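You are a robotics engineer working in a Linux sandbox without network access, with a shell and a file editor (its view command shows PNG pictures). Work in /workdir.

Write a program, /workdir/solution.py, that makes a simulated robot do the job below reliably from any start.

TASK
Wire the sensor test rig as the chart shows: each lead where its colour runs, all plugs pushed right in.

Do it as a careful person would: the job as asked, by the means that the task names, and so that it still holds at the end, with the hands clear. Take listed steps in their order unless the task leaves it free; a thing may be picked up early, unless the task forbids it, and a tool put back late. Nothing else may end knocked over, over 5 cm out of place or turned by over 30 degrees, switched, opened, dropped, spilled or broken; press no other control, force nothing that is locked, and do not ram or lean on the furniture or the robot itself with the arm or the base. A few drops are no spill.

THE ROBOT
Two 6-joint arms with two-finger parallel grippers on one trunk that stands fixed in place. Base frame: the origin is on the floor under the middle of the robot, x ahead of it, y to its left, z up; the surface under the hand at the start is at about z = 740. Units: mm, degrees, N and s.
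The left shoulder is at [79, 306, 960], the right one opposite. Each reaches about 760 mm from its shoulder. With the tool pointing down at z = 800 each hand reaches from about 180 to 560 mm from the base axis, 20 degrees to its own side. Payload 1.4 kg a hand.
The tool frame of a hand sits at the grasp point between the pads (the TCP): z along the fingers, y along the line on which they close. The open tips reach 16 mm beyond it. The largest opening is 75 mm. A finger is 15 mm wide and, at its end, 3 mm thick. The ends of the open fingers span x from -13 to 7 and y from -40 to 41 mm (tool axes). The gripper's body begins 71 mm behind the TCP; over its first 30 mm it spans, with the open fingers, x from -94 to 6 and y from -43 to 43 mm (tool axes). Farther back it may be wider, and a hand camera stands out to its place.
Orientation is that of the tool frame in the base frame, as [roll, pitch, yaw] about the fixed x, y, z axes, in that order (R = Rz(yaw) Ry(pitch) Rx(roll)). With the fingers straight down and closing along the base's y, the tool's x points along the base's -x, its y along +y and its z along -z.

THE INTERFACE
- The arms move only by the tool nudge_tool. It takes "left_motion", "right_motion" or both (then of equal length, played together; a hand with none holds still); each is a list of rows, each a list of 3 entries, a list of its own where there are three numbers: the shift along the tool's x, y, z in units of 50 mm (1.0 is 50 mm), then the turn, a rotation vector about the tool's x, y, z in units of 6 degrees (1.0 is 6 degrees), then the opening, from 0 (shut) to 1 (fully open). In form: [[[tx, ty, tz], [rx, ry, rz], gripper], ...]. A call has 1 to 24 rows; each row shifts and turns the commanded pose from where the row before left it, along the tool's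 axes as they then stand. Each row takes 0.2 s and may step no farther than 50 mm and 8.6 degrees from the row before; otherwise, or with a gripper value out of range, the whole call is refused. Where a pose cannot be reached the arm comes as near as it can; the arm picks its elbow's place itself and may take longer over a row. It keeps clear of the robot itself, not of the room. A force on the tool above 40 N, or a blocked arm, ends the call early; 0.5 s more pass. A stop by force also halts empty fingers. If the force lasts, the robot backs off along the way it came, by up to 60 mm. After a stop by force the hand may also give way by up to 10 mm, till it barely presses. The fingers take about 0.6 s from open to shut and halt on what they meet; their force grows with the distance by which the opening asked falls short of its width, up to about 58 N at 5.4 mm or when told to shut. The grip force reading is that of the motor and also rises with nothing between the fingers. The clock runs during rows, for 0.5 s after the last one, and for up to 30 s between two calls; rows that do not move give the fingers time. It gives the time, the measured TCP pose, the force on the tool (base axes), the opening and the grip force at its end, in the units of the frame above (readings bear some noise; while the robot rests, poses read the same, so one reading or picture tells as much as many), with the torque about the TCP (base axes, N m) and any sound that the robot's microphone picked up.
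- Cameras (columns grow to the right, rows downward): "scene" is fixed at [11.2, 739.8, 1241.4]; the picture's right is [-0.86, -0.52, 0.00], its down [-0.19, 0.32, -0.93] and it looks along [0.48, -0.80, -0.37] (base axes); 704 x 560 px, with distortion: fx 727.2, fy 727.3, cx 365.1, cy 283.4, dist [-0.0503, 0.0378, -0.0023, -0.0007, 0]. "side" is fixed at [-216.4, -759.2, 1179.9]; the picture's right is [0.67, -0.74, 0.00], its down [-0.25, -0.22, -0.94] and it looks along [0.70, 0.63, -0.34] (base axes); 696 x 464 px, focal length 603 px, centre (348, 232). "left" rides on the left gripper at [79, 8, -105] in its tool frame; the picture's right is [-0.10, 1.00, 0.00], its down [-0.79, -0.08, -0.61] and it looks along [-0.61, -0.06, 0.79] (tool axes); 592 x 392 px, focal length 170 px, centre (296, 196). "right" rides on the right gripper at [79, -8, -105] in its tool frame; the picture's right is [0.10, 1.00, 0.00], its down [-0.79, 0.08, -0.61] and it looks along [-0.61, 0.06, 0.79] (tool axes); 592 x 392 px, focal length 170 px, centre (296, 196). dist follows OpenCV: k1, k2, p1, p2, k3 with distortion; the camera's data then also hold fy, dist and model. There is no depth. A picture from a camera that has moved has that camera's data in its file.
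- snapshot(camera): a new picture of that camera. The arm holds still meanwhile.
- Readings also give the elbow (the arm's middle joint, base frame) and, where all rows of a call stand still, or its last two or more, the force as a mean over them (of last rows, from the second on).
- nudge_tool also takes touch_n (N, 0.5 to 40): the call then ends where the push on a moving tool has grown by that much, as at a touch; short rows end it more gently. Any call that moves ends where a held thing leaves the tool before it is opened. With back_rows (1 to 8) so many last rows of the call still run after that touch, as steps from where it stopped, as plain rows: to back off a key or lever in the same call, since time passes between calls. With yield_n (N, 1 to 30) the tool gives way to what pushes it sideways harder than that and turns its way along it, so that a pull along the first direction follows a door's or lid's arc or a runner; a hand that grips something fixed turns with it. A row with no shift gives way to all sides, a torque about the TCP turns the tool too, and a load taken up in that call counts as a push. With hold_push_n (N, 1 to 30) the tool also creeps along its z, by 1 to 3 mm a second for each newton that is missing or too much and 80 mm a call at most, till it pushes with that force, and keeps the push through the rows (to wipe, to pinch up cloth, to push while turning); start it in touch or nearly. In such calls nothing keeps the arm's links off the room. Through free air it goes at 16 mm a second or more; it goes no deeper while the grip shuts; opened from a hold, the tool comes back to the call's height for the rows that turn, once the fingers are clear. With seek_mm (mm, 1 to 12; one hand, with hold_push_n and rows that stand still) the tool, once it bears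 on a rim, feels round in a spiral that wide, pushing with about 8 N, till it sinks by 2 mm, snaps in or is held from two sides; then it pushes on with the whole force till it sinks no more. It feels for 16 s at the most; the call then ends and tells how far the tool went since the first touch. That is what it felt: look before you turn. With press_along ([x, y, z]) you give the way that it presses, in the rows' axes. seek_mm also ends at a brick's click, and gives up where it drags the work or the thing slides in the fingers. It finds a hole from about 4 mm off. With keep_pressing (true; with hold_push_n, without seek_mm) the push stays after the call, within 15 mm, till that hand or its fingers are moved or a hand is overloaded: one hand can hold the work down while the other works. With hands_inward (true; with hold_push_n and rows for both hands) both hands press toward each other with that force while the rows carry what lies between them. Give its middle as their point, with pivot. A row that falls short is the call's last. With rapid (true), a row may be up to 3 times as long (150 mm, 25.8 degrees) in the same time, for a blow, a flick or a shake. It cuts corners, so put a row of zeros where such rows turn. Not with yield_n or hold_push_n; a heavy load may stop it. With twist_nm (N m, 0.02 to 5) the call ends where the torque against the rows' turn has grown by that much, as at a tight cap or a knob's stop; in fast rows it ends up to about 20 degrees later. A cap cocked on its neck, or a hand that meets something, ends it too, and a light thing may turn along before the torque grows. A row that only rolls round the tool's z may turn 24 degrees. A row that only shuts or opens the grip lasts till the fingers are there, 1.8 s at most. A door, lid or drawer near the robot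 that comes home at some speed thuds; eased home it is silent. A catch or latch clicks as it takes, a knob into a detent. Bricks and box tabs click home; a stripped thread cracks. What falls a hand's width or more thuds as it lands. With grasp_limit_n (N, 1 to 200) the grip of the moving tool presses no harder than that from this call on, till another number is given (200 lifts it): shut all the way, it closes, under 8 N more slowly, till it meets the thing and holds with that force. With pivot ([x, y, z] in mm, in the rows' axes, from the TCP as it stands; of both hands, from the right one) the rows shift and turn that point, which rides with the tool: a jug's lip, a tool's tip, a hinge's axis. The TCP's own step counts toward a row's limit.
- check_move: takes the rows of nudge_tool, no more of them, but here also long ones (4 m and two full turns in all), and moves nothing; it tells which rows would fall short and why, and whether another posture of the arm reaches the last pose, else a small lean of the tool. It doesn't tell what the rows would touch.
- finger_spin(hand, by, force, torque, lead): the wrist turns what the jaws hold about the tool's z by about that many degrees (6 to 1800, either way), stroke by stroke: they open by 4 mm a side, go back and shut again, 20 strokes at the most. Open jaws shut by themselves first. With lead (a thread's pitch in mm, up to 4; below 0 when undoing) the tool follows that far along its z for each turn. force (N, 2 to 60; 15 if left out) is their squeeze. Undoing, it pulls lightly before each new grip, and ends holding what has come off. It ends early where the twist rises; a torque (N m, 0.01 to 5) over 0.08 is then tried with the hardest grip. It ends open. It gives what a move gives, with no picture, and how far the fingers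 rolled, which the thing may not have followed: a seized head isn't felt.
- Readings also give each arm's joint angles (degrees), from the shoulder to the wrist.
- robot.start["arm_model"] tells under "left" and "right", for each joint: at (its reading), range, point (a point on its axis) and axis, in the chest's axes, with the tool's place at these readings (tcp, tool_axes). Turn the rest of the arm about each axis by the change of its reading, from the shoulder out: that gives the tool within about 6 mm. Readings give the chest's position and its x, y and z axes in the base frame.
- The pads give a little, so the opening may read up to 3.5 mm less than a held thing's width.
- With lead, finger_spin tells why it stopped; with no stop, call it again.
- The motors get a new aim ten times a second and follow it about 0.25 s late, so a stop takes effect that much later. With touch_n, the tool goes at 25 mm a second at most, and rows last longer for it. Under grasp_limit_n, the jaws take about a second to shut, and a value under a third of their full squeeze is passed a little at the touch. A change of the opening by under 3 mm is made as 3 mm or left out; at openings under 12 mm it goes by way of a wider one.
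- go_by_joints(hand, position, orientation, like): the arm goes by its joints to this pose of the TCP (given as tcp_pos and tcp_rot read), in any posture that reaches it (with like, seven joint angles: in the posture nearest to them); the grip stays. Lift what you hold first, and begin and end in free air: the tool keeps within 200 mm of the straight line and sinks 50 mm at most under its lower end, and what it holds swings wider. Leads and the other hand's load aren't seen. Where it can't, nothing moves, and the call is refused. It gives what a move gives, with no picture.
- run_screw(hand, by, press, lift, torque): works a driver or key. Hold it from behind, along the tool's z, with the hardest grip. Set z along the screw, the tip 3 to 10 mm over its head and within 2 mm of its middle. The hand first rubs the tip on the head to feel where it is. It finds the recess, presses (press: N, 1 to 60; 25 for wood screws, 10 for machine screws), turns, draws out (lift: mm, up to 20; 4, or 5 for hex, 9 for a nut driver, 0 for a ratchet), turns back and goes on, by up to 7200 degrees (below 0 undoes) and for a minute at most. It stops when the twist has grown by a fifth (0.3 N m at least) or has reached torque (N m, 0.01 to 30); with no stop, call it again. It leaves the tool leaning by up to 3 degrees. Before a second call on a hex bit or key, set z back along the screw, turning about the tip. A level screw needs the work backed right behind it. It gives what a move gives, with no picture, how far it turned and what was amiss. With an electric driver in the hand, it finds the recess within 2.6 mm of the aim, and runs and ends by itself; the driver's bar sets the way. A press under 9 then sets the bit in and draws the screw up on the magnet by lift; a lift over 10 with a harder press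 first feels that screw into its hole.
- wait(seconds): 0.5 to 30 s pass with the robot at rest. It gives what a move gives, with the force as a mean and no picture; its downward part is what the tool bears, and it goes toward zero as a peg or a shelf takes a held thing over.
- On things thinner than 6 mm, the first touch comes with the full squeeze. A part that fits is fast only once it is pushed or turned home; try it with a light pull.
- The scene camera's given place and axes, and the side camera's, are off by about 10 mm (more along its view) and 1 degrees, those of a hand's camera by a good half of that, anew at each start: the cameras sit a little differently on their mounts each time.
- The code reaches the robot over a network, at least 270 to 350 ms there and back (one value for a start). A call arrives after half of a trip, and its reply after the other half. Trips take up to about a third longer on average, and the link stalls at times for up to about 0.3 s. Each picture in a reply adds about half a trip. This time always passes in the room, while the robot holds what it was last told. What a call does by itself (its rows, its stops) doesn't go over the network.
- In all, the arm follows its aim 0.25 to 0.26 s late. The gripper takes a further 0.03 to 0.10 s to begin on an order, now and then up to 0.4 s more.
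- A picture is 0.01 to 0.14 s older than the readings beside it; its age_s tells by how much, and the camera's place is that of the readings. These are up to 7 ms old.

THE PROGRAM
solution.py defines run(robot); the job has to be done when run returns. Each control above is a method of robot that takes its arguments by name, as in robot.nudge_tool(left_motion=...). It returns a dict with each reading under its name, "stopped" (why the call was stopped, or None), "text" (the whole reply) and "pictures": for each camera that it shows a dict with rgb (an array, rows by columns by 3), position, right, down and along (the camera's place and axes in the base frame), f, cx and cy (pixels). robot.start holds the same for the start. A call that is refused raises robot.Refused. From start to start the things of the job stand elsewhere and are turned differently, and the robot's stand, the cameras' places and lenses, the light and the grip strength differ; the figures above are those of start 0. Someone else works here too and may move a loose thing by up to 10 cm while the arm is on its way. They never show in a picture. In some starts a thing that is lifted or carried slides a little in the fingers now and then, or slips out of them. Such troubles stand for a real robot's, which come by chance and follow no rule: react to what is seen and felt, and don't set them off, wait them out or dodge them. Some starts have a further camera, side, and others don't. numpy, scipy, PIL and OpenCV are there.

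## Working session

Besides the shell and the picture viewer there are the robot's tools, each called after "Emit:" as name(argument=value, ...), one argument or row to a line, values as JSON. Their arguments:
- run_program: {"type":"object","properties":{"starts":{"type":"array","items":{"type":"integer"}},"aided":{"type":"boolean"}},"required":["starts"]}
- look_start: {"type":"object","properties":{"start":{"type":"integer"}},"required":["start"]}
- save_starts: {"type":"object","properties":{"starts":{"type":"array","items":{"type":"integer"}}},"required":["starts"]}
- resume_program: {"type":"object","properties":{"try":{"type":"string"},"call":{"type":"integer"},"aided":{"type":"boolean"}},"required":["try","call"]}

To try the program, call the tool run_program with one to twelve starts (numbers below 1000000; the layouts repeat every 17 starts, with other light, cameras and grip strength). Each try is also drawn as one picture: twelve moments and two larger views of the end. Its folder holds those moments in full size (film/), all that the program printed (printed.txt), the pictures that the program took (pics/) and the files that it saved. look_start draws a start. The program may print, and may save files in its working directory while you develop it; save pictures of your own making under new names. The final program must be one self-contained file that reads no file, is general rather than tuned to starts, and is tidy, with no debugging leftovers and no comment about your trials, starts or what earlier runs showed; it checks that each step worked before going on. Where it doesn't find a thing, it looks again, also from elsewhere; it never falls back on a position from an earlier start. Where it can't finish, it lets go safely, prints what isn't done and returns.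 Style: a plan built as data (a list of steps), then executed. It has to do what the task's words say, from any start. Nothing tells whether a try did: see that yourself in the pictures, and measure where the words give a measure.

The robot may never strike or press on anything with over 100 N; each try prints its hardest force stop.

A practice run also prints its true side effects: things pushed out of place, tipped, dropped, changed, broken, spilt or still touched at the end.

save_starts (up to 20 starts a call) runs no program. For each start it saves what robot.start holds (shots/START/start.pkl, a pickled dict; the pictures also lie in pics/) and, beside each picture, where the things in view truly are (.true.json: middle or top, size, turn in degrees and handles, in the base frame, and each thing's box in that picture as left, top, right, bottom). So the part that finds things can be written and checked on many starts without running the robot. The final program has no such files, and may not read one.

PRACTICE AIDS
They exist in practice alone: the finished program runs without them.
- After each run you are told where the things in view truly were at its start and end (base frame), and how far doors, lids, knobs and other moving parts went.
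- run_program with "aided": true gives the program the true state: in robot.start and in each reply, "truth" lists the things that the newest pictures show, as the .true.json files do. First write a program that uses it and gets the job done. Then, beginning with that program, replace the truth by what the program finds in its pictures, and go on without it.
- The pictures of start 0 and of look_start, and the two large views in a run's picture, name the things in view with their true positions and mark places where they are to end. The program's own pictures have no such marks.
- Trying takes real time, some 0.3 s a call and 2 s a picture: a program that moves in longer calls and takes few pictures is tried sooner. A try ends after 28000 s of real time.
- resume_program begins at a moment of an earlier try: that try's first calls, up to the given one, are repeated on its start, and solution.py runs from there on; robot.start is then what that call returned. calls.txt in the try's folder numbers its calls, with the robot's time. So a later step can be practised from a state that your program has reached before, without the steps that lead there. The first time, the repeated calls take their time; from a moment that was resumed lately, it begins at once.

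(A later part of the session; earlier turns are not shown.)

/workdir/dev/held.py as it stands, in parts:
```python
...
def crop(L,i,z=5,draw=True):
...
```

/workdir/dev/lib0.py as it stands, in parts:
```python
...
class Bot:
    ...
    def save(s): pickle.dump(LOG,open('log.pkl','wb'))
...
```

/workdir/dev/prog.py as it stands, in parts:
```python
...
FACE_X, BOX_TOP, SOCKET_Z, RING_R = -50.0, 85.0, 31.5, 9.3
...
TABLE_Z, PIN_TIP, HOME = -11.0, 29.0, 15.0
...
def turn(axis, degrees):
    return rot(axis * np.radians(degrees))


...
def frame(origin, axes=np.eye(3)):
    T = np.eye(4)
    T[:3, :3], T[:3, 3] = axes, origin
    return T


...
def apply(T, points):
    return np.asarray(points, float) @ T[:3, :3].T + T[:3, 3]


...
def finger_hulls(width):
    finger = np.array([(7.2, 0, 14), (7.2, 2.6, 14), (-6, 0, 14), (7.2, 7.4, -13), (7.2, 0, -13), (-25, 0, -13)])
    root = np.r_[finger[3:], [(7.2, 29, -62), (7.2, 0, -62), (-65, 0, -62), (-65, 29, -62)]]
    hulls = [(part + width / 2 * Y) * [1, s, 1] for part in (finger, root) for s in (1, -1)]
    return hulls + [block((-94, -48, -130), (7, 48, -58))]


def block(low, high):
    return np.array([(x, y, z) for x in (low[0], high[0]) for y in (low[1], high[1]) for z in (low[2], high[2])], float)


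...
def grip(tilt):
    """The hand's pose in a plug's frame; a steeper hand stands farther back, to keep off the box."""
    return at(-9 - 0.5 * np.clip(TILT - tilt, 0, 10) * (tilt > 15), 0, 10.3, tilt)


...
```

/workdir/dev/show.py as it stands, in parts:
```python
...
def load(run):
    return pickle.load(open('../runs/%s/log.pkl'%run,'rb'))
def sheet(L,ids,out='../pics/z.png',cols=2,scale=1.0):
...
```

```bash
cd /workdir/runs; for s in 1 5 8 3; do echo "== $s"; cat 010_start$s/printed.txt | head -5; grep -E "SURVEY|CHOOSE|FEEL|HOME|NOSNAP|SEATED|SPOT|TROUBLE|SLID|lost|BIG|!!!|stopped|hook" 010_start$s/notes.txt | cut -c1-150 | head -70; done 2>&1 | head -170
```

```text
== 1
#12 SURVEY [455.6 -174.5 752.0 0.9] {'black': 2, 'yellow': 2, 'blue': 2, 'red': 2}
#14 CHOOSE left tilt 31 True cpu 0.2
#31 FEEL ('supply', '0V') [11.9 2.1 2.3] [0.3 -0.5 0.3] F [-8.8 -0.2 0.6] w 11.8 elbow 97 roll 0
#32 HOME ('supply', '0V') clock 52.0
#36 CHOOSE right tilt 37 True cpu 0.3
#49 look right lost 0.41 17 [-0.0 0.1 0.1] [0.0 0.0 -0.0] nose 0.08 true-held [3.9 0.9 0.7] yaw 90.0 tilt 90 SLID
#57 FEEL ('cradle', '0V') [7.5 -0.1 1.6] [-0.0 -0.8 -0.2] F [-13.6 0.2 2.9] w 11.8 elbow 149 roll 0
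#58 HOME ('cradle', '0V') clock 102.3
#62 CHOOSE right tilt 31 True cpu 0.3
#77 FEEL ('cradle', '+3V') [8.4 0.2 0.1] [0.6 -0.6 0.2] F [-11.7 -1.6 -2.3] w 12.0 elbow 142 roll 0
#78 HOME ('cradle', '+3V') clock 139.3
#82 CHOOSE right tilt 31 True cpu 0.1
#98 FEEL ('meter', 'OUT') [9.3 -2.1 2.3] [0.1 -0.5 -0.1] F [-11.7 -2.2 -1.3] w 11.8 elbow 138 roll 0
#99 HOME ('meter', 'OUT') clock 177.3
#103 CHOOSE right tilt 31 True cpu 0.0
#120 FEEL ('cradle', 'WAKE') [10.6 -0.4 2.5] [-0.2 -0.5 -0.2] F [-11.8 -0.4 -1.0] w 11.8 elbow 139 roll 0
#121 HOME ('cradle', 'WAKE') clock 215.9
#125 CHOOSE right tilt 31 True cpu 0.0
#142 FEEL ('supply', 'WAKE') [9.5 -0.5 1.7] [0.1 -0.5 0.0] F [-9.5 -3.6 0.2] w 11.8 elbow 103 roll 0
#143 HOME ('supply', 'WAKE') clock 256.3
#149 CHOOSE left tilt 31 True cpu 0.0
#166 FEEL ('supply', '+3V') [11.1 2.8 1.3] [0.5 -0.3 0.1] F [-7.3 -0.9 0.8] w 11.8 elbow 85 roll 0
#167 HOME ('supply', '+3V') clock 298.5
#171 CHOOSE left tilt 31 True cpu 0.1
#180 look left  0.92 16 [0.1 -0.5 -0.1] [-0.1 0.0 0.0] nose -1.03 true-held [5.0 -1.1 -0.2] yaw 108.0 tilt 89 SLID
#188 FEEL ('meter', 'IN') [11.9 2.8 1.6] [0.4 -0.4 0.4] F [-11.1 4.8 1.3] w 11.8 elbow 72 roll -12
#189 HOME ('meter', 'IN') clock 338.3
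#193 SEATED black ('supply', '0V') -2.0 q 0.16
#193 SEATED blue ('supply', 'WAKE') -1.5 q 0.81
#193 SEATED red ('supply', '+3V') -1.0 q 0.70
#195 SEATED black ('supply', '0V') -1.0 q 0.31
#195 SEATED blue ('supply', 'WAKE') -1.5 q 0.82
#195 SEATED red ('supply', '+3V') -1.0 q 0.68
#199 SEATED yellow ('meter', 'OUT') -1.0 q 0.62
#199 SEATED red ('meter', 'IN') -0.5 q 0.60
#201 SEATED yellow ('meter', 'OUT') -0.5 q 0.70
#201 SEATED red ('meter', 'IN') -0.5 q 0.59
#203 SEATED black ('cradle', '0V') -1.0 q 0.40
#203 SEATED yellow ('cradle', '+3V') -0.5 q 0.66
#203 SEATED blue ('cradle', 'WAKE') -1.0 q 0.78
#205 SEATED black ('cradle', '0V') -1.5 q 0.33
#205 SEATED yellow ('cradle', '+3V') -1.0 q 0.64
#205 SEATED blue ('cradle', 'WAKE') -1.0 q 0.79
== 5
#12 SURVEY [408.6 -24.3 751.7 1.2] {'black': 2, 'yellow': 2, 'blue': 2, 'red': 2}
#14 CHOOSE left tilt 21 True cpu 0.2
#30 FEEL ('supply', '0V') [9.1 1.6 1.1] [0.0 -0.7 0.3] F [-11.8 2.1 0.8] w 11.8 elbow 132 roll 0
#31 HOME ('supply', '0V') clock 51.1
#35 CHOOSE left tilt 21 True cpu 0.2
#52 FEEL ('cradle', '0V') [11.4 1.9 0.5] [0.7 -0.3 0.3] F [-12.1 8.3 0.8] w 12.1 elbow 69 roll -12
#55 HOME ('cradle', '0V') clock 102.3
#61 CHOOSE right tilt 26 True cpu 0.4
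#72 look right  0.86 131 [0.0 -1.8 0.8] [-0.1 -0.0 -0.3] nose None true-held [4.3 -1.0 0.4] yaw 91.0 tilt 91 SLID
#75 look right  0.87 127 [1.0 0.2 -0.3] [-0.0 0.1 -0.0] nose None true-held [4.6 -0.2 0.6] yaw 91.0 tilt 91 SLID
#78 FEEL ('cradle', '+3V') [6.4 0.7 -0.1] [0.3 0.1 0.4] F [-11.0 -0.7 -0.2] w 11.8 elbow 133 roll 0
#79 HOME ('cradle', '+3V') clock 146.3
#83 CHOOSE right tilt 26 True cpu 0.1
#98 FEEL ('meter', 'OUT') [10.0 -0.8 1.3] [-0.1 -0.5 -0.1] F [-12.1 -3.9 1.7] w 11.8 elbow 118 roll 0
#99 HOME ('meter', 'OUT') clock 183.5
#103 CHOOSE right tilt 26 True cpu 0.1
#119 FEEL ('cradle', 'WAKE') [9.6 0.3 2.5] [0.3 -0.8 0.1] F [-12.4 -1.4 2.2] w 11.8 elbow 143 roll 0
#120 HOME ('cradle', 'WAKE') clock 222.3
#124 CHOOSE right tilt 21 True cpu 0.2
#141 FEEL ('supply', 'WAKE') [10.4 -1.3 0.9] [0.0 -0.5 -0.5] F [-12.4 -5.2 0.6] w 11.8 elbow 73 roll 12
#144 HOME ('supply', 'WAKE') clock 273.1
#150 look left lost 0.17 10 [-0.8 -0.4 0.3] [0.0 -0.0 0.1] 
#150 CHOOSE left tilt 21 True cpu 0.2
#152 look left lost 0.29 6 [-0.0 -0.0 0.0] [0.0 -0.0 0.0] 
#158 look left lost 0.23 6 [-0.0 -0.0 0.0] [0.0 -0.0 0.0] nose None true-held [-12.3 -2.5 0.1] yaw 89.0 tilt 90 SLID
#160 look left lost 0.20 20 [-0.0 -0.0 0.0] [0.0 -0.0 0.0] nose None true-held [-14.7 -1.2 -1.3] yaw 91.0 tilt 90 SLID
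#163 look left lost 0.15 13 [-0.0 -0.0 0.0] [0.0 -0.0 0.0] nose None true-held [-13.6 -1.3 -2.4] yaw 91.0 tilt 90 SLID
#166 FEEL ('supply', '+3V') [19.8 -3.0 6.7] [-0.2 -2.5 0.5] F [-7.3 1.0 -0.1] w 11.8 elbow 123 roll 0
   #169 nudge_tool {} stopped: stopped in row 11 (left hand): the arm was blocked; the commanded pose is now the measured one | stops so far: 1 stoppe
#169 NOSNAP ('supply', '+3V') clock 323.6
#172 FEEL ('supply', '+3V') [21.7 -1.2 3.5] [-0.1 -0.7 -0.5] F [-13.0 1.8 0.2] w 11.8 elbow 122 roll 0
#175 FEEL ('supply', '+3V') [21.8 0.4 3.0] [0.3 0.3 -0.5] F [-11.6 -0.6 1.7] w 11.8 elbow 121 roll 0
#178 FEEL ('supply', '+3V') [21.8 1.0 0.2] [0.5 0.6 -0.5] F [-11.5 0.1 0.1] w 11.8 elbow 121 roll 0
#181 FEEL ('supply', '+3V') [21.8 0.4 -1.4] [0.4 0.3 -0.7] F [-12.2 1.2 0.5] w 11.8 elbow 121 roll 0
#184 FEEL ('supply', '+3V') [21.6 2.8 -0.8] [0.7 0.5 -0.3] F [-12.7 1.9 1.2] w 11.8 elbow 121 roll 0
#187 FEEL ('supply', '+3V') [22.1 2.1 -3.5] [0.6 0.4 -0.7] F [-12.6 1.7 1.1] w 11.8 elbow 121 roll 0
#190 FEEL ('supply', '+3V') [28.7 4.1 3.9] [0.4 -0.6 0.1] F [-5.4 0.1 -4.8] w 11.8 elbow 121 roll 0
#191 HOME ('supply', '+3V') clock 384.7
#195 look left lost 0.19 8 [-0.0 -0.0 0.0] [0.0 0.0 0.0] 
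#195 CHOOSE left tilt 21 True cpu 0.2
#197 look left lost 0.00 0 [-0.0 -0.0 0.0] [0.0 0.0 0.0] 
#206 look left lost 0.01 0 [-0.0 -0.0 0.0] [0.0 0.0 0.0] nose None true-held [-14.3 0.1 0.4] yaw 109.0 tilt 90 SLID
#208 look left lost 0.26 20 [-0.0 -0.0 0.0] [0.0 -0.0 0.0] nose None true-held [-16.0 -1.4 -1.1] yaw 91.0 tilt 94 SLID
#211 look left lost 0.27 22 [-0.0 -0.0 0.0] [0.0 -0.0 0.0] nose None true-held [-15.4 -1.4 -1.7] yaw 91.0 tilt 90 SLID
#214 FEEL ('meter', 'IN') [18.8 -0.4 5.6] [-0.1 -1.9 0.3] F [-6.0 -0.6 0.1] w 11.8 elbow 104 roll 0
#217 NOSNAP ('meter', 'IN') clock 438.8
#220 FEEL ('meter', 'IN') [19.4 -1.3 4.5] [-0.3 -2.2 0.3] F [-9.4 4.6 -1.1] w 11.8 elbow 104 roll 0
#223 FEEL ('meter', 'IN') [19.4 -2.2 4.8] [-0.3 -2.4 0.4] F [-5.6 -1.3 0.0] w 11.8 elbow 104 roll 0
#226 FEEL ('meter', 'IN') [19.5 -0.2 8.7] [-0.1 -2.0 0.5] F [-8.3 1.7 -0.3] w 11.8 elbow 104 roll 0
#229 FEEL ('meter', 'IN') [19.3 -0.9 0.4] [-0.4 -2.0 0.3] F [-7.4 1.8 -0.3] w 11.8 elbow 105 roll 0
#232 FEEL ('meter', 'IN') [19.4 1.8 6.4] [-0.1 -2.1 0.6] F [-8.3 2.6 -1.1] w 11.8 elbow 105 roll 0
#235 FEEL ('meter', 'IN') [19.2 0.7 -1.2] [0.0 -1.9 0.5] F [-6.6 1.2 -0.2] w 11.8 elbow 105 roll 0
#238 FEEL ('meter', 'IN') [19.6 -0.3 9.9] [-0.3 -2.1 0.5] F [-5.5 -0.7 0.3] w 11.8 elbow 104 roll 0
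#241 FEEL ('meter', 'IN') [19.6 -4.0 6.6] [-0.5 -2.1 0.5] F [-7.1 0.9 -0.7] w 11.8 elbow 104 roll 0
#244 FEEL ('meter', 'IN') [22.6 5.0 3.5] [-0.2 -2.4 0.7] F [-5.2 1.1 -2.1] w 11.8 elbow 105 roll 0
#246 HOME ('meter', 'IN') clock 520.8
#250 look left lost 0.17 12 [-0.0 -0.0 0.0] [0.0 -0.0 0.0] 
#250 SEATED black ('supply', '0V') -24.5 q 0.43
#250 SEATED blue ('supply', 'WAKE') -24.5 q 0.82
#250 SEATED red ('supply', '+3V') -22.5 q 0.73
#252 look left lost 0.24 16 [-0.0 -0.0 0.0] [0.0 -0.0 0.0] 
#252 SEATED black ('supply', '0V') -25.0 q 0.52
#252 SEATED blue ('supply', 'WAKE') -25.0 q 0.83
#252 SEATED red ('supply', '+3V') -20.5 q 0.77
#254 look left lost 0.17 17 [-0.0 -0.0 0.0] [0.0 -0.0 0.0] 
#254 SEATED yellow ('meter', 'OUT') -18.5 q 0.77
#254 SEATED red ('meter', 'IN') -21.5 q 0.65
#256 look left lost 0.22 16 [-0.0 -0.0 0.0] [0.0 -0.0 0.0] 
#256 SEATED yellow ('meter', 'OUT') -17.0 q 0.75
#256 SEATED red ('meter', 'IN') -20.5 q 0.65
== 8
#12 SURVEY [555.9 -79.7 751.1 0.6] {'black': 2, 'yellow': 2, 'blue': 2, 'red': 2}
#14 CHOOSE left tilt 31 True cpu 0.2
#30 FEEL ('supply', '0V') [9.5 1.1 -0.4] [0.1 -0.3 0.0] F [-9.5 2.5 0.9] w 11.8 elbow 94 roll 0
#31 HOME ('supply', '0V') clock 52.0
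#35 CHOOSE left tilt 37 True cpu 0.3
#51 FEEL ('cradle', '0V') [13.0 3.0 0.9] [0.1 -0.5 0.6] F [-11.9 4.8 1.4] w 11.8 elbow 54 roll -35
#52 HOME ('cradle', '0V') clock 92.0
#58 CHOOSE right tilt 31 True cpu 0.2
#66 look right  0.75 52 [-0.3 0.2 0.4] [0.0 0.0 -0.0] nose 1.06 true-held [5.3 0.2 0.3] yaw 90.0 tilt 89 SLID
#68 look right  0.90 141 [-0.4 -0.4 1.3] [0.1 -0.0 0.1] nose None true-held [4.0 -1.1 1.0] yaw 91.0 tilt 91 SLID
#71 look right  0.89 139 [0.2 -0.4 -1.2] [-0.1 0.1 -0.0] nose None true-held [3.9 -0.6 0.6] yaw 91.0 tilt 91 SLID
#74 FEEL ('cradle', '+3V') [7.7 -0.8 1.2] [0.4 -0.4 0.3] F [-12.0 -1.6 -1.2] w 11.8 elbow 112 roll 0
#75 HOME ('cradle', '+3V') clock 135.2
#79 CHOOSE right tilt 31 True cpu 0.1
#87 look right  0.73 40 [0.1 0.2 0.2] [-0.0 -0.0 0.0] nose -0.1 true-held [4.2 0.4 0.0] yaw 90.0 tilt 89 SLID
#95 FEEL ('meter', 'OUT') [10.5 -1.4 2.4] [-0.2 -0.5 -0.0] F [-5.9 0.6 1.4] w 11.8 elbow 101 roll 0
#96 HOME ('meter', 'OUT') clock 173.7
#100 CHOOSE right tilt 31 True cpu 0.1
#109 look right  0.73 33 [0.2 0.1 0.3] [0.0 -0.0 0.0] nose -1.46 true-held [4.1 -0.4 -1.0] yaw 92.0 tilt 88 SLID
#111 look right  0.91 110 [-0.7 -0.5 0.6] [0.0 -0.1 0.2] nose 5.38 true-held [3.9 -1.0 -1.2] yaw 91.0 tilt 90 SLID
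#117 FEEL ('cradle', 'WAKE') [10.1 -0.3 3.7] [0.4 -0.9 0.2] F [-12.5 -0.6 -0.7] w 11.8 elbow 117 roll 0
#118 HOME ('cradle', 'WAKE') clock 214.4
#122 CHOOSE right tilt 31 True cpu 0.2
#130 look right  0.86 16 [0.3 0.8 0.7] [0.1 -0.0 0.0] nose -0.2 true-held [5.4 0.2 -0.2] yaw 90.0 tilt 89 SLID
#139 FEEL ('supply', 'WAKE') [11.1 -2.4 1.6] [-0.0 -0.5 -0.6] F [-12.2 -2.9 1.3] w 11.8 elbow 79 roll 24
#140 HOME ('supply', 'WAKE') clock 256.3
#146 CHOOSE left tilt 31 True cpu 0.0
#161 FEEL ('supply', '+3V') [8.8 1.5 1.7] [0.1 -0.4 0.2] F [-10.5 3.2 -0.1] w 11.8 elbow 85 roll 0
#162 HOME ('supply', '+3V') clock 298.4
#166 CHOOSE left tilt 31 True cpu 0.1
#182 FEEL ('meter', 'IN') [11.5 1.3 2.0] [0.1 -0.5 0.2] F [-4.3 -2.7 0.5] w 11.8 elbow 75 roll -12
#183 HOME ('meter', 'IN') clock 338.1
#187 SEATED black ('supply', '0V') -1.5 q 0.26
#187 SEATED blue ('supply', 'WAKE') -1.5 q 0.82
#187 SEATED red ('supply', '+3V') -1.0 q 0.75
#189 SEATED black ('supply', '0V') -2.0 q 0.38
#189 SEATED blue ('supply', 'WAKE') 2.0 q 0.86
#189 SEATED red ('supply', '+3V') -1.0 q 0.76
#193 SEATED yellow ('meter', 'OUT') -0.5 q 0.76
#193 SEATED red ('meter', 'IN') -1.0 q 0.63
#195 SEATED yellow ('meter', 'OUT') -0.0 q 0.78
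#195 SEATED red ('meter', 'IN') -1.0 q 0.64
#197 SEATED black ('cradle', '0V') -2.0 q 0.56
#197 SEATED yellow ('cradle', '+3V') -0.0 q 0.70
#197 SEATED blue ('cradle', 'WAKE') -1.0 q 0.85
#199 SEATED black ('cradle', '0V') -1.5 q 0.52
#199 SEATED yellow ('cradle', '+3V') -0.0 q 0.78
#199 SEATED blue ('cradle', 'WAKE') -1.0 q 0.87
== 3
#12 SURVEY [504.7 38.8 753.7 0.0] {'black': 2, 'yellow': 2, 'blue': 2, 'red': 2}
#14 CHOOSE left tilt 31 True cpu 0.2
#31 FEEL ('supply', '0V') [8.4 1.2 0.1] [-0.1 -0.5 0.0] F [-12.4 -0.2 -0.9] w 11.9 elbow 126 roll 0
#32 HOME ('supply', '0V') clock 52.8
#36 CHOOSE left tilt 31 True cpu 0.1
```

View /workdir/runs/010_start3/film.png

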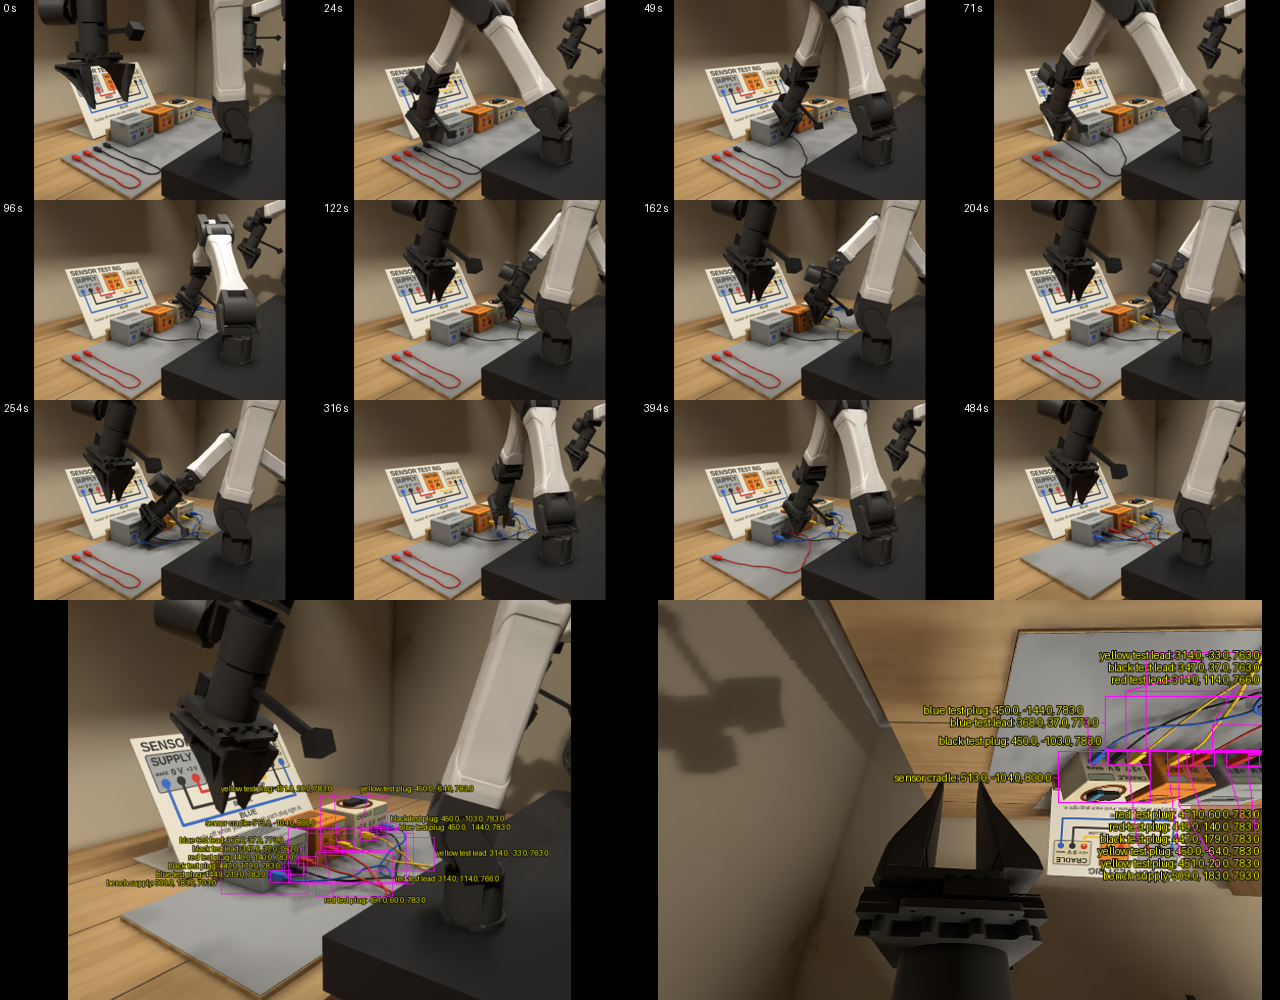

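```bash
cd /workdir/runs; grep -E "CHOOSE|FEEL|HOME|NOSNAP|SPOT|TROUBLE|lost|BIG|!!!|stopped|hook" 010_start3/notes.txt | cut -c1-190 | tail -n +3; grep SEATED 010_start3/notes.txt | head -6; echo; awk '/^#5[0-9] |^#14[0-9] |^#6[01] /' 010_start5/notes.txt | cut -c1-170
```

```text
#32 HOME ('supply', '0V') clock 52.8
#36 CHOOSE left tilt 31 True cpu 0.1
#53 FEEL ('cradle', '0V') [11.6 2.6 1.5] [0.3 -0.5 0.4] F [-10.8 2.9 0.3] w 11.9 elbow 80 roll -12
#54 HOME ('cradle', '0V') clock 94.1
#60 CHOOSE right tilt 31 True cpu 0.2
#76 FEEL ('cradle', '+3V') [10.4 -0.6 -0.2] [-0.0 -0.4 0.1] F [-9.0 -1.1 1.1] w 11.9 elbow 107 roll 0
#77 HOME ('cradle', '+3V') clock 136.3
#81 CHOOSE right tilt 31 True cpu 0.0
#97 FEEL ('meter', 'OUT') [10.1 -1.4 0.5] [0.2 -0.4 -0.4] F [-12.3 -5.5 -0.3] w 12.0 elbow 88 roll 0
#98 HOME ('meter', 'OUT') clock 174.9
#102 CHOOSE right tilt 31 True cpu 0.1
#119 FEEL ('cradle', 'WAKE') [10.2 -0.2 2.0] [0.3 -0.5 0.2] F [-11.0 -2.4 1.2] w 11.9 elbow 120 roll 0
#120 HOME ('cradle', 'WAKE') clock 214.1
#124 CHOOSE right tilt 31 True cpu 0.3
#141 FEEL ('supply', 'WAKE') [4.9 -1.0 -0.4] [-0.7 0.3 0.1] F [-11.9 -2.4 2.3] w 11.9 elbow 67 roll 35
#144 FEEL ('supply', 'WAKE') [9.1 -2.8 0.7] [-0.5 -0.3 -0.5] F [-13.8 -4.6 -0.1] w 11.9 elbow 67 roll 35
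   #146 nudge_tool {} stopped: stopped in row 9 (right hand): the force on the tool passed its limit at 40 N (the readings are from after the stop); the commanded pose is now the measured on
   #147 nudge_tool {} stopped: stopped in row 9 (right hand): the arm was blocked (hand on something outside); the commanded pose is now the measured one | stops so far: 2, the hardest at 40
#147 NOSNAP ('supply', 'WAKE') clock 269.3
#150 FEEL ('supply', 'WAKE') [13.5 -5.3 0.7] [-1.8 -1.3 -0.8] F [-12.5 1.6 2.6] w 11.9 elbow 66 roll 35
   #152 nudge_tool {} stopped: stopped in row 10 (right hand): the arm was blocked (hand on something outside); the commanded pose is now the measured one | stops so far: 3, the hardest at 4
   #153 nudge_tool {} stopped: stopped in row 9 (right hand): the arm was blocked (hand on something outside); the commanded pose is now the measured one | stops so far: 4, the hardest at 40
#153 NOSNAP ('supply', 'WAKE') clock 286.4
#157 SPOT ('[-140.0 0.0 6.5]', 0) cpu 1.0
#165 CHOOSE left tilt 31 True cpu 0.0
#183 FEEL ('supply', 'WAKE') [10.2 2.7 -1.3] [0.0 -0.5 0.3] F [-8.1 0.2 -6.4] w 12.1 elbow 129 roll 0
   #185 nudge_tool {} stopped: stopped in row 15 (left hand): the arm was blocked; the commanded pose is now the measured one | stops so far: 5, the hardest at 40 N stopped in row 15 (left h
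   #186 nudge_tool {} stopped: stopped in row 9 (left hand): the arm was blocked; the commanded pose is now the measured one | heard: snap stops so far: 6, the hardest at 40 N stopped in row
#186 HOME ('supply', 'WAKE') clock 349.6
#190 CHOOSE left tilt 31 True cpu 0.0
#208 FEEL ('supply', '+3V') [3.4 0.7 2.1] [0.4 0.3 -0.8] F [-15.1 2.1 4.4] w 11.9 elbow 121 roll 0
#211 FEEL ('supply', '+3V') [2.7 1.7 -1.4] [0.5 0.5 -0.4] F [-13.0 0.2 2.7] w 11.9 elbow 121 roll 0
#214 FEEL ('supply', '+3V') [2.8 1.1 -1.0] [0.5 0.9 -0.4] F [-11.4 -1.0 0.5] w 11.9 elbow 120 roll 0
#217 FEEL ('supply', '+3V') [9.6 0.4 3.6] [-0.2 -0.4 -0.3] F [-9.1 -0.4 -2.5] w 11.9 elbow 120 roll 0
#218 HOME ('supply', '+3V') clock 413.7
#222 CHOOSE left tilt 31 True cpu 0.0
#238 FEEL ('meter', 'IN') [9.1 1.9 2.8] [0.0 -0.2 0.1] F [-11.5 3.3 2.0] w 11.9 elbow 106 roll 0
#239 HOME ('meter', 'IN') clock 453.2
#252   go right 1 [-22.9 -121.7 105.4] err [7.1 23.3 -29.6] 3.5 F [-8.7 -6.2 1.1] w 29.0 BIG
#243 SEATED black ('supply', '0V') -1.5 q 0.22
#243 SEATED blue ('supply', 'WAKE') -1.0 q 0.72
#243 SEATED red ('supply', '+3V') -1.0 q 0.64
#245 SEATED black ('supply', '0V') -1.5 q 0.37
#245 SEATED blue ('supply', 'WAKE') -1.0 q 0.74
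#245 SEATED red ('supply', '+3V') -1.0 q 0.69

#50   approach -6 [0.0 0.0] [-5.4 0.3 -1.3] [-0.0 -0.0 -0.0] F [-2.2 4.2 0.9] w 12.1
#51   approach 1 [0.0 0.0] [-0.6 0.8 0.9] [0.1 0.0 0.1] F [-3.3 4.7 0.7] w 12.1
#52 FEEL ('cradle', '0V') [11.4 1.9 0.5] [0.7 -0.3 0.3] F [-12.1 8.3 0.8] w 12.1 elbow 69 roll -12
#53   press 21 [10.8 0.6 -0.1] [0.6 0.1 0.2] F [-7.6 9.9 0.6] w 12.1 
#54   press 25 [10.9 0.4 -0.4] [0.5 0.2 0.6] F [-3.2 2.6 2.3] w 11.8 
#55   press 29 [14.8 -0.7 0.7] [0.3 -0.8 0.9] F [0.5 -8.8 2.7] w 11.8 snap
#55 HOME ('cradle', '0V') clock 102.3
#57   go left 1 [-84.8 -132.6 76.9] err [0.2 3.7 -7.4] 1.1 F [5.1 -10.1 -0.9] w 23.9 
#58   go left 1 [-105.4 -131.5 157.9] err [-0.5 1.1 -2.1] 0.4 F [-0.9 2.9 -3.1] w 23.9 
#60   go right 1 [-40.0 -255.2 77.5] err [-11.5 -0.2 -7.5] 1.8 F [-5.0 -0.4 1.3] w 29.1 
#61 look right  0.82 103 [-2.9 1.6 -0.0] [0.2 0.0 0.3] 
#61 FIND yellow [('[14.5 -254.8]', 1), ('[15.5 -294.0]', 0)] true [('[17.9 -254.7 6.0]', 91.0, 90), ('[18.2 -294.7 6.0]', 91.0, 90)]
#61 CHOOSE right tilt 26 True cpu 0.4
#140   approach 1 [0.0 0.0] [0.2 -0.3 0.6] [-0.0 0.2 0.2] F [-4.9 -7.5 1.0] w 11.8
#141 FEEL ('supply', 'WAKE') [10.4 -1.3 0.9] [0.0 -0.5 -0.5] F [-12.4 -5.2 0.6] w 11.8 elbow 73 roll 12
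#142   press 21 [11.1 -0.2 0.7] [-0.4 -0.1 -0.9] F [-2.5 -1.4 0.8] w 11.8 
#143   press 25 [10.9 -0.1 0.6] [-0.4 -0.1 -0.8] F [-0.7 1.1 0.1] w 11.8 
#144   press 29 [29.0 4.3 2.0] [1.5 -2.6 -1.4] F [-4.1 -7.7 -1.9] w 11.8 snap
#144 HOME ('supply', 'WAKE') clock 273.1
#146   go right 1 [-80.9 169.8 77.5] err [-4.3 -4.3 -5.5] 1.5 F [3.0 5.0 -0.5] w 23.9 
#147   go right 1 [-105.5 171.6 161.0] err [-4.6 1.8 1.0] 0.6 F [3.8 5.9 -0.6] w 23.9 
#149   go left 1 [-33.7 337.1 81.3] err [-3.2 2.1 -3.7] 0.6 F [-2.7 1.1 1.7] w 28.8 
```

```bash
cd /workdir/runs; awk '/^ *#(13[3-9]|14[0-9]|15[0-4]|17[5-9]|18[0-8]) /' 010_start3/notes.txt | cut -c1-150; ls 010_start3/film
```

```text
#134   go right 2 [-104.9 175.3 91.1] err [3.7 -3.4 9.4] 0.5 F [-1.8 -2.3 1.6] w 11.9 
#135 look right  0.80 97 [-1.2 1.6 -6.4] [-0.5 0.2 0.2] nose None true-held [1.1 0.3 -0.8] yaw 91.0 tilt 91 
#136   go right 1 [-100.5 183.2 39.4] err [-2.2 4.5 -0.3] 0.4 F [0.1 0.7 0.4] w 11.9 
#137   approach -6 [0.0 0.0] [-4.1 -0.7 0.1] [0.0 -0.2 -0.6] F [-3.3 -3.3 1.6] w 11.9
#138 look right  0.79 67 [0.7 -1.2 0.2] [0.0 -0.2 -0.0] nose -0.39 true-held [1.7 0.5 0.0] yaw 90.0 tilt 91 
#139   approach -6 [0.0 0.0] [-6.5 -0.4 -1.2] [0.2 -0.0 0.2] F [-2.6 -3.0 1.3] w 11.9
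#140   approach 1 [0.0 0.0] [-0.6 1.8 -0.3] [0.2 0.3 0.3] F [-5.0 -5.2 1.6] w 11.9
#141 FEEL ('supply', 'WAKE') [4.9 -1.0 -0.4] [-0.7 0.3 0.1] F [-11.9 -2.4 2.3] w 11.9 elbow 67 roll 35
#143   approach 1 [-0.5 0.0] [0.5 -0.2 0.1] [-0.1 -0.1 0.1] F [-5.4 -6.0 0.5] w 11.9
#144 FEEL ('supply', 'WAKE') [9.1 -2.8 0.7] [-0.5 -0.3 -0.5] F [-13.8 -4.6 -0.1] w 11.9 elbow 67 roll 35
#145   press 21 [8.9 -2.7 -0.6] [-0.9 0.6 -1.0] F [-13.1 -10.8 4.9] w 11.9 
   #146 nudge_tool {} stopped: stopped in row 9 (right hand): the force on the tool passed its limit at 40 N (the readings are from after the stop); t
#146   press 25 [4.9 -2.7 -1.3] [-1.1 1.7 -0.4] F [-7.4 -5.1 -0.8] w 11.9 
   #147 nudge_tool {} stopped: stopped in row 9 (right hand): the arm was blocked (hand on something outside); the commanded pose is now the measured 
#147   press 29 [7.2 -3.9 -0.6] [-1.3 -0.9 0.9] F [-7.6 -5.7 1.1] w 11.9 
#147 NOSNAP ('supply', 'WAKE') clock 269.3
#149   approach 1 [0.0 2.0] [7.8 -2.7 -0.2] [-0.4 -1.8 -1.6] F [-7.3 -5.8 3.0] w 11.9
#150 FEEL ('supply', 'WAKE') [13.5 -5.3 0.7] [-1.8 -1.3 -0.8] F [-12.5 1.6 2.6] w 11.9 elbow 66 roll 35
#151   press 21 [12.1 -3.7 -0.3] [-1.9 -0.4 -0.6] F [-9.1 -5.3 3.2] w 11.9 
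   #152 nudge_tool {} stopped: stopped in row 10 (right hand): the arm was blocked (hand on something outside); the commanded pose is now the measured
#152   press 25 [7.8 -3.5 -0.4] [-2.1 -0.9 1.6] F [-5.8 -4.8 -1.4] w 11.9 
   #153 nudge_tool {} stopped: stopped in row 9 (right hand): the arm was blocked (hand on something outside); the commanded pose is now the measured 
#153   press 29 [5.5 -4.9 -0.1] [-1.9 -0.5 2.6] F [-8.5 -7.3 0.9] w 11.9 
#153 NOSNAP ('supply', 'WAKE') clock 286.4
#175 look left  0.73 88 [0.1 -0.7 0.3] [-0.1 -0.1 -0.0] nose 1.44 true-held [-2.0 0.3 2.6] yaw -26.0 tilt 92 
#175 picked [-10.5 0.0 9.8]
#176   go left 2 [-111.2 177.3 85.6] err [2.0 -2.5 2.3] 0.8 F [-0.4 -1.4 -1.6] w 12.1 
#177 look left  0.77 95 [-2.3 0.0 0.9] [-0.6 -0.2 -0.1] nose None true-held [-1.0 0.3 2.1] yaw -7.0 tilt 94 
#178   go left 1 [-105.2 179.8 41.6] err [-2.2 -0.2 0.3] 0.2 F [-1.3 0.7 1.6] w 12.1 
#179   approach -6 [0.0 0.0] [-5.0 0.4 0.4] [-0.2 -0.1 0.3] F [-4.5 0.0 1.2] w 12.1
#180 look left  0.77 74 [0.3 0.1 -0.3] [0.1 -0.1 0.1] nose 1.37 true-held [-0.6 0.7 2.4] yaw 4.0 tilt 93 
#181   approach -6 [0.0 0.0] [-5.4 0.3 0.7] [0.1 -0.1 -0.1] F [-2.9 -0.5 0.7] w 12.1
#182   approach 1 [0.0 0.0] [1.8 0.3 -0.3] [-0.2 -0.1 0.2] F [-3.4 0.6 -0.1] w 12.1
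#183 FEEL ('supply', 'WAKE') [10.2 2.7 -1.3] [0.0 -0.5 0.3] F [-8.1 0.2 -6.4] w 12.1 elbow 129 roll 0
#184   press 21 [13.7 2.7 -3.2] [0.3 0.4 -0.1] F [-0.5 -0.6 -0.7] w 12.1 
   #185 nudge_tool {} stopped: stopped in row 15 (left hand): the arm was blocked; the commanded pose is now the measured one | stops so far: 5, the h
#185   press 25 [11.9 2.9 -3.3] [0.4 1.3 -0.2] F [-1.9 0.1 -2.0] w 12.1 
   #186 nudge_tool {} stopped: stopped in row 9 (left hand): the arm was blocked; the commanded pose is now the measured one | heard: snap stops so fa
#186   press 29 [12.8 -0.6 -1.8] [-0.6 1.2 -0.6] F [-2.3 -1.1 -1.3] w 12.1 snap
#186 HOME ('supply', 'WAKE') clock 349.6
#188   go left 1 [-74.1 184.1 87.1] err [5.4 3.0 1.3] 2.0 F [5.9 -2.2 -2.3] w 24.1 
00_0s.png
01_24s.png
02_49s.png
03_71s.png
04_96s.png
05_122s.png
06_162s.png
07_204s.png
08_254s.png
09_316s.png
10_394s.png
11_484s.png
```

```bash
cd /workdir/runs; grep -E "^ *#(146|147|185) nudge" 010_start3/notes.txt | cut -c100-700; cd ../dev; python3 - <<'E'
from PIL import Image
a=Image.open('../runs/010_start3/film/08_254s.png');print(a.size)
w,h=a.size
a.crop((int(w*.2),int(h*.15),int(w*.95),int(h*.9))).resize((1056,840),Image.LANCZOS).save('pics/z.png')
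E
```

```text
t at 40 N (the readings are from after the stop); the commanded pose is now the measured one | stops so far: 1, the hardest at 40 N stopped in row 9 (right hand): the force on the tool passed its limit at 40 N (the readings are from after the stop); the commanded pose is now the measured one
g outside); the commanded pose is now the measured one | stops so far: 2, the hardest at 40 N stopped in row 9 (right hand): the arm was blocked (hand on something outside); the commanded pose is now the measured one
se is now the measured one | stops so far: 5, the hardest at 40 N stopped in row 15 (left hand): the arm was blocked; the commanded pose is now the measured one
(640, 400)Traceback (most recent call last):
  File "<stdin>", line 4, in <module>
    fp = builtins.open(filename, "w+b")
FileNotFoundError: [Errno 2] No such file or directory: 'pics/z.png'
```

View /workdir/dev/pics/z.png

```text
The path /workdir/dev/pics/z.png does not exist. Please provide a valid path.
```

```bash
cd /workdir/dev; cat show.py; ls ..; python3 - <<'E'
from PIL import Image
a=Image.open('../runs/010_start3/film/08_254s.png')
w,h=a.size
a.crop((int(w*.15),int(h*.3),int(w*.8),int(h*.95))).resize((1040,650),Image.LANCZOS).save('../pics/z.png')
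E
```

```text
import pickle,sys
from prog import *
def load(run):
    return pickle.load(open('../runs/%s/log.pkl'%run,'rb'))
def sheet(L,ids,out='../pics/z.png',cols=2,scale=1.0):
    ims=[]
    for i in ids:
        while L[i][0]!='snapshot': i+=1
        im=list(L[i][2]['pictures'].values())[0]['rgb'][:,:,::-1].copy()
        im=cv2.resize(im,None,fx=scale,fy=scale,interpolation=cv2.INTER_CUBIC)
        cv2.putText(im,str(i),(5,20),0,0.7,(0,255,0),2);ims.append(im)
    while len(ims)%cols: ims.append(ims[0]*0)
    cv2.imwrite(out,np.vstack([np.hstack(ims[k:k+cols]) for k in range(0,len(ims),cols)]))
if __name__=='__main__':
    sheet(load(sys.argv[1]),[int(a) for a in sys.argv[2:]])
__pycache__
dev
pics
runs
shots
solution.py
start0
summ.py
```

View /workdir/pics/z.png

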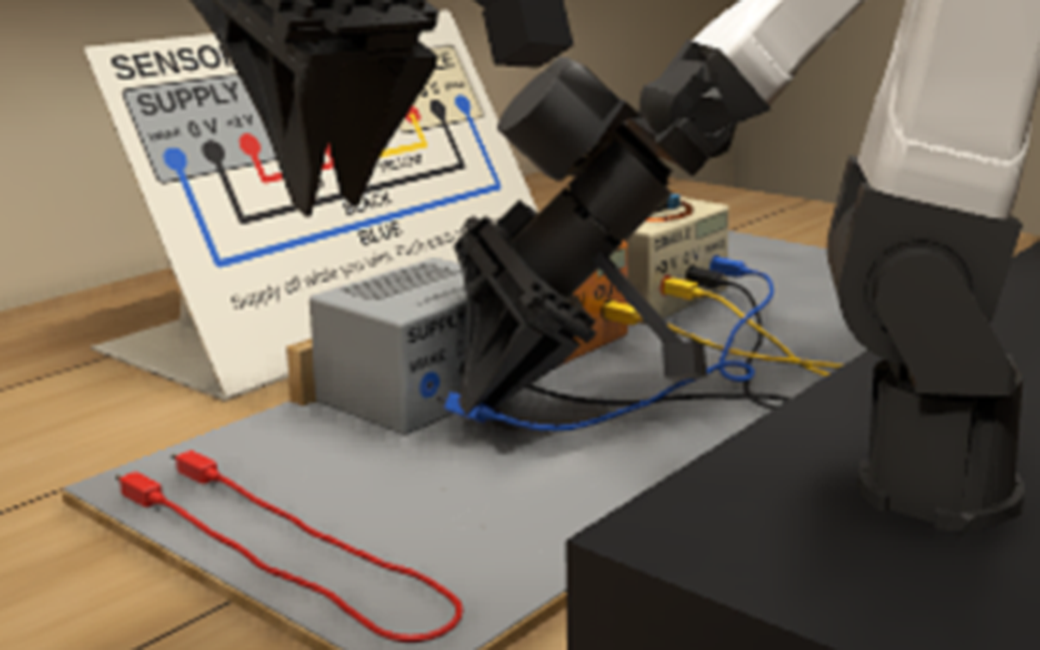

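```bash
cd /workdir/dev; cat > c6.py <<'E'
from prog import *
def dense(hull,n=9):
    from scipy.spatial import ConvexHull
    P=[]
    for s in ConvexHull(hull).simplices:
        a,b,c=hull[s]
        P+=[a+(b-a)*i/n+(c-a)*j/n for i in range(n+1) for j in range(n+1-i)]
    return np.array(P)
H=finger_hulls(12)[:4]+[block((-94,-43,-101),(6,43,-71))]
D=[dense(h,30) for h in H]
for tilt in (21,26,31,37,43):
    out=[]
    for roll in (0,12,24,35,45):
        T=frame((HOME-PIN_TIP,0,0),turn(X,roll))@grip(tilt)
        g=[]
        for d in (np.r_[D[0],D[1]],np.r_[D[2],D[3]],D[4]):
            p=apply(T,d); a=-p[:,0]; b=p[:,2]-(BOX_TOP-SOCKET_Z)
            s=np.where((a>0)|(b>0),np.hypot(np.maximum(a,0),np.maximum(b,0)),np.maximum(a,b)); g.append(s.min())
        out.append('%4.1f/%4.1f/%4.1f'%tuple(g))
    print(tilt,' | '.join(out))
E
python3 c6.py; python3 - <<'E'
import pickle,numpy as np,cv2
from show import *
L=load('010_start3');sheet(L,[138,180,188,243],scale=1.0)
E
```

```text
21  9.3/ 2.1/40.7 |  9.3/ 0.6/30.5 |  9.3/-1.9/16.7 |  9.3/-5.8/ 1.4 |  9.3/-10.5/-11.8
26  8.7/ 3.9/43.4 |  8.7/ 2.6/33.5 |  8.7/ 0.5/20.0 |  8.7/-2.8/ 4.8 |  8.7/-5.7/-8.6
31  8.3/ 5.5/45.8 |  8.3/ 4.7/36.4 |  8.3/ 3.3/23.4 |  8.3/ 0.7/ 8.5 |  8.3/-0.8/-5.4
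37  9.8/10.2/50.3 |  9.8/10.0/41.5 |  9.8/ 9.6/29.2 |  9.8/ 8.9/14.8 |  9.8/ 8.4/-0.8
43  9.1/13.6/55.1 |  9.1/13.6/47.0 |  9.1/13.6/35.6 |  9.1/13.6/21.8 |  9.1/13.6/ 6.0
```

View /workdir/pics/z.png

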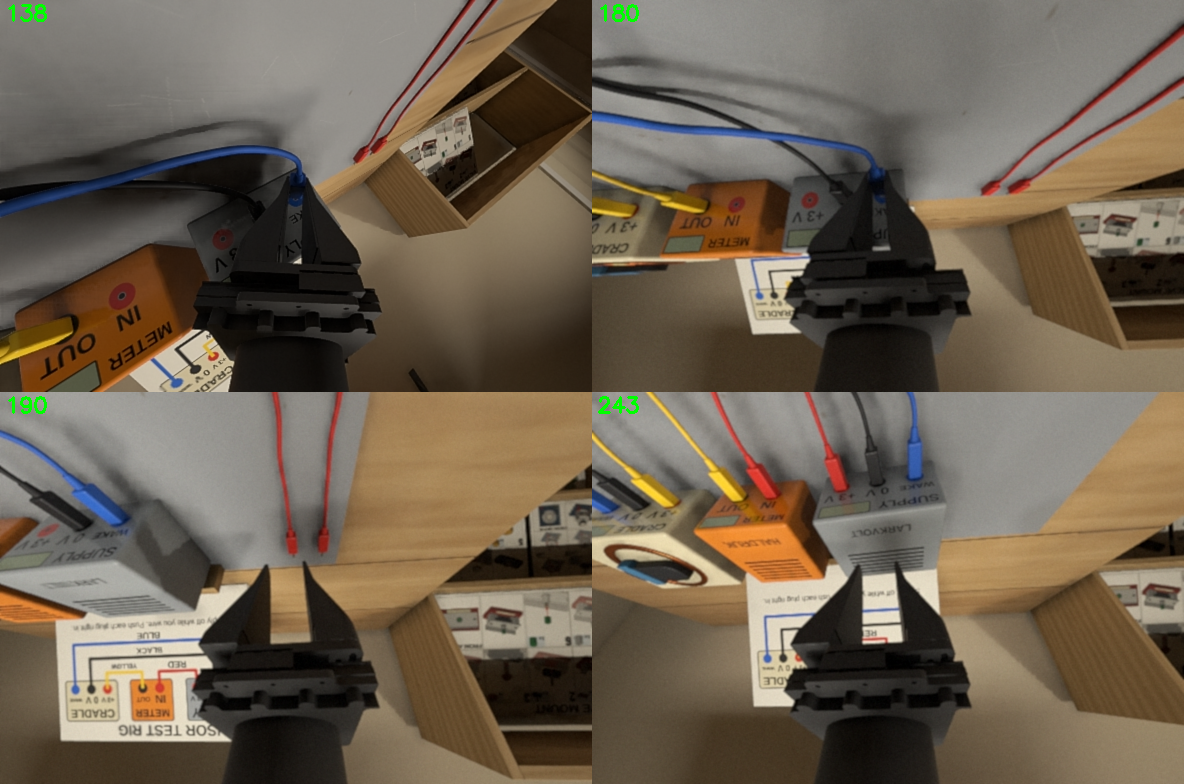

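```bash
cd /workdir/dev; python3 - <<'E'
from show import *
L=load('010_start3')
for i in (144,145,146,147,152,153): print(i,L[i][2]['left_tcp_pos'],L[i][2]['left_tcp_rot'])
for i in (183,184,185,186,187,188): print(i,L[i][2]['right_tcp_pos'],L[i][2]['right_tcp_rot'])
E
cd ../runs; grep -E "^#(16[0-9]|17[0-5]|25[0-7]) " 010_start3/notes.txt | cut -c1-160; grep -A3 -B1 "^#164 " 010_start3/notes.txt | grep plugs
```

```text
144 [299.2, 430.8, 991.8] [179.8, 25.1, 179.9]
145 [299.2, 430.8, 991.8] [179.8, 25.1, 179.9]
146 [299.5, 430.9, 992.0] [179.8, 25.1, 179.9]
147 [299.3, 431.2, 992.0] [179.8, 25.1, 180.0]
152 [299.7, 430.8, 992.0] [179.8, 25.1, 179.9]
153 [299.7, 430.6, 992.0] [179.8, 25.1, 179.8]
183 [265.7, -422.9, 979.2] [179.8, 28.3, 175.7]
184 [265.7, -423.0, 979.3] [179.8, 28.4, 175.7]
185 [265.9, -423.0, 979.3] [179.8, 28.4, 175.7]
186 [266.0, -422.6, 979.4] [179.8, 28.4, 175.8]
187 [265.8, -423.0, 979.4] [179.8, 28.4, 175.7]
188 [265.8, -423.0, 979.4] [179.8, 28.4, 175.7]
#160   go right 1 [-147.8 -0.6 19.8] err [1.4 -0.6 -0.8] 0.4 F [0.2 -0.1 0.7] w 11.9 
#161   go right 1 [-148.5 -0.1 17.5] err [0.7 -0.1 0.4] 0.2 F [0.4 0.2 2.1] w 11.9 
#163   go right 1 [-158.4 -2.6 54.5] err [-5.6 -2.6 -7.7] 1.0 F [-0.3 -3.4 -1.8] w 23.9 
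#164   go right 1 [-189.6 1.4 87.5] err [-4.6 1.4 2.5] 1.0 F [-0.5 -1.0 -2.2] w 28.9 
#165 look right  0.86 112 [0.8 0.1 -0.3] [-0.0 -0.0 0.1] 
#165 FIND blue [('[-126.9 21.4]', -38)] true [('[-126.6 20.2 8.0]', 54.0, 90)]
#165 CHOOSE left tilt 31 True cpu 0.0
#166   go right 1 [-212.9 2.5 160.0] err [-4.0 1.0 0.0] 0.3 F [2.5 2.4 -1.5] w 28.9 
#168   go left 1 [-144.9 39.8 37.6] err [-7.7 10.4 -10.2] 1.7 F [-1.1 1.8 0.6] w 28.9 
#169 look left  0.74 69 [-0.7 -0.4 0.2] [0.8 0.3 0.2] 
#170   go left 1 [-132.9 20.5 45.8] err [2.4 -4.1 4.0] 0.8 F [-4.3 4.4 1.9] w 28.9 
#171   go left 1 [-134.1 23.3 32.3] err [1.2 -1.3 1.5] 0.3 F [-1.1 -1.2 2.9] w 28.9 
#172   go left 1 [-136.2 24.7 17.9] err [-0.9 0.1 -0.9] 0.2 F [-2.1 -0.9 3.9] w 28.9 
#174   go left 1 [-135.6 26.0 60.0] err [-0.3 1.4 -1.8] 0.7 F [1.7 -1.9 -4.3] w 12.1 
#175 look left  0.73 88 [0.1 -0.7 0.3] [-0.1 -0.1 -0.0] nose 1.44 true-held [-2.0 0.3 2.6] yaw -26.0 tilt 92 
#175 picked [-10.5 0.0 9.8]
#250   go left 1 [-51.4 57.8 160.3] err [-0.9 -0.1 0.3] 0.2 F [6.1 -2.4 0.6] w 28.9 
#252   go right 1 [-22.9 -121.7 105.4] err [7.1 23.3 -29.6] 3.5 F [-8.7 -6.2 1.1] w 29.0 BIG
#253 look right  0.70 60 [-1.2 0.3 2.8] [-0.1 0.3 0.1] 
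#253 SEATED black ('cradle', '0V') -1.5 q 0.49
#253 SEATED yellow ('cradle', '+3V') 0.5 q 0.78
#253 SEATED blue ('cradle', 'WAKE') -1.0 q 0.87
#254   go right 1 [-34.2 -84.2 129.9] err [-4.2 0.8 -5.1] 0.8 F [-6.9 -5.0 -2.4] w 28.9 
#255 look right  0.76 59 [-0.2 0.1 -0.8] [0.0 -0.2 -0.1] 
#255 SEATED black ('cradle', '0V') -1.5 q 0.47
#255 SEATED yellow ('cradle', '+3V') 0.5 q 0.79
#255 SEATED blue ('cradle', 'WAKE') -1.0 q 0.88
#256   go right 1 [-53.4 -81.7 153.6] err [1.0 2.5 -6.4] 0.8 F [9.9 5.4 0.9] w 28.9 
     plugs blue [('0.66', '[-126.9 21.4]', -38)]
```

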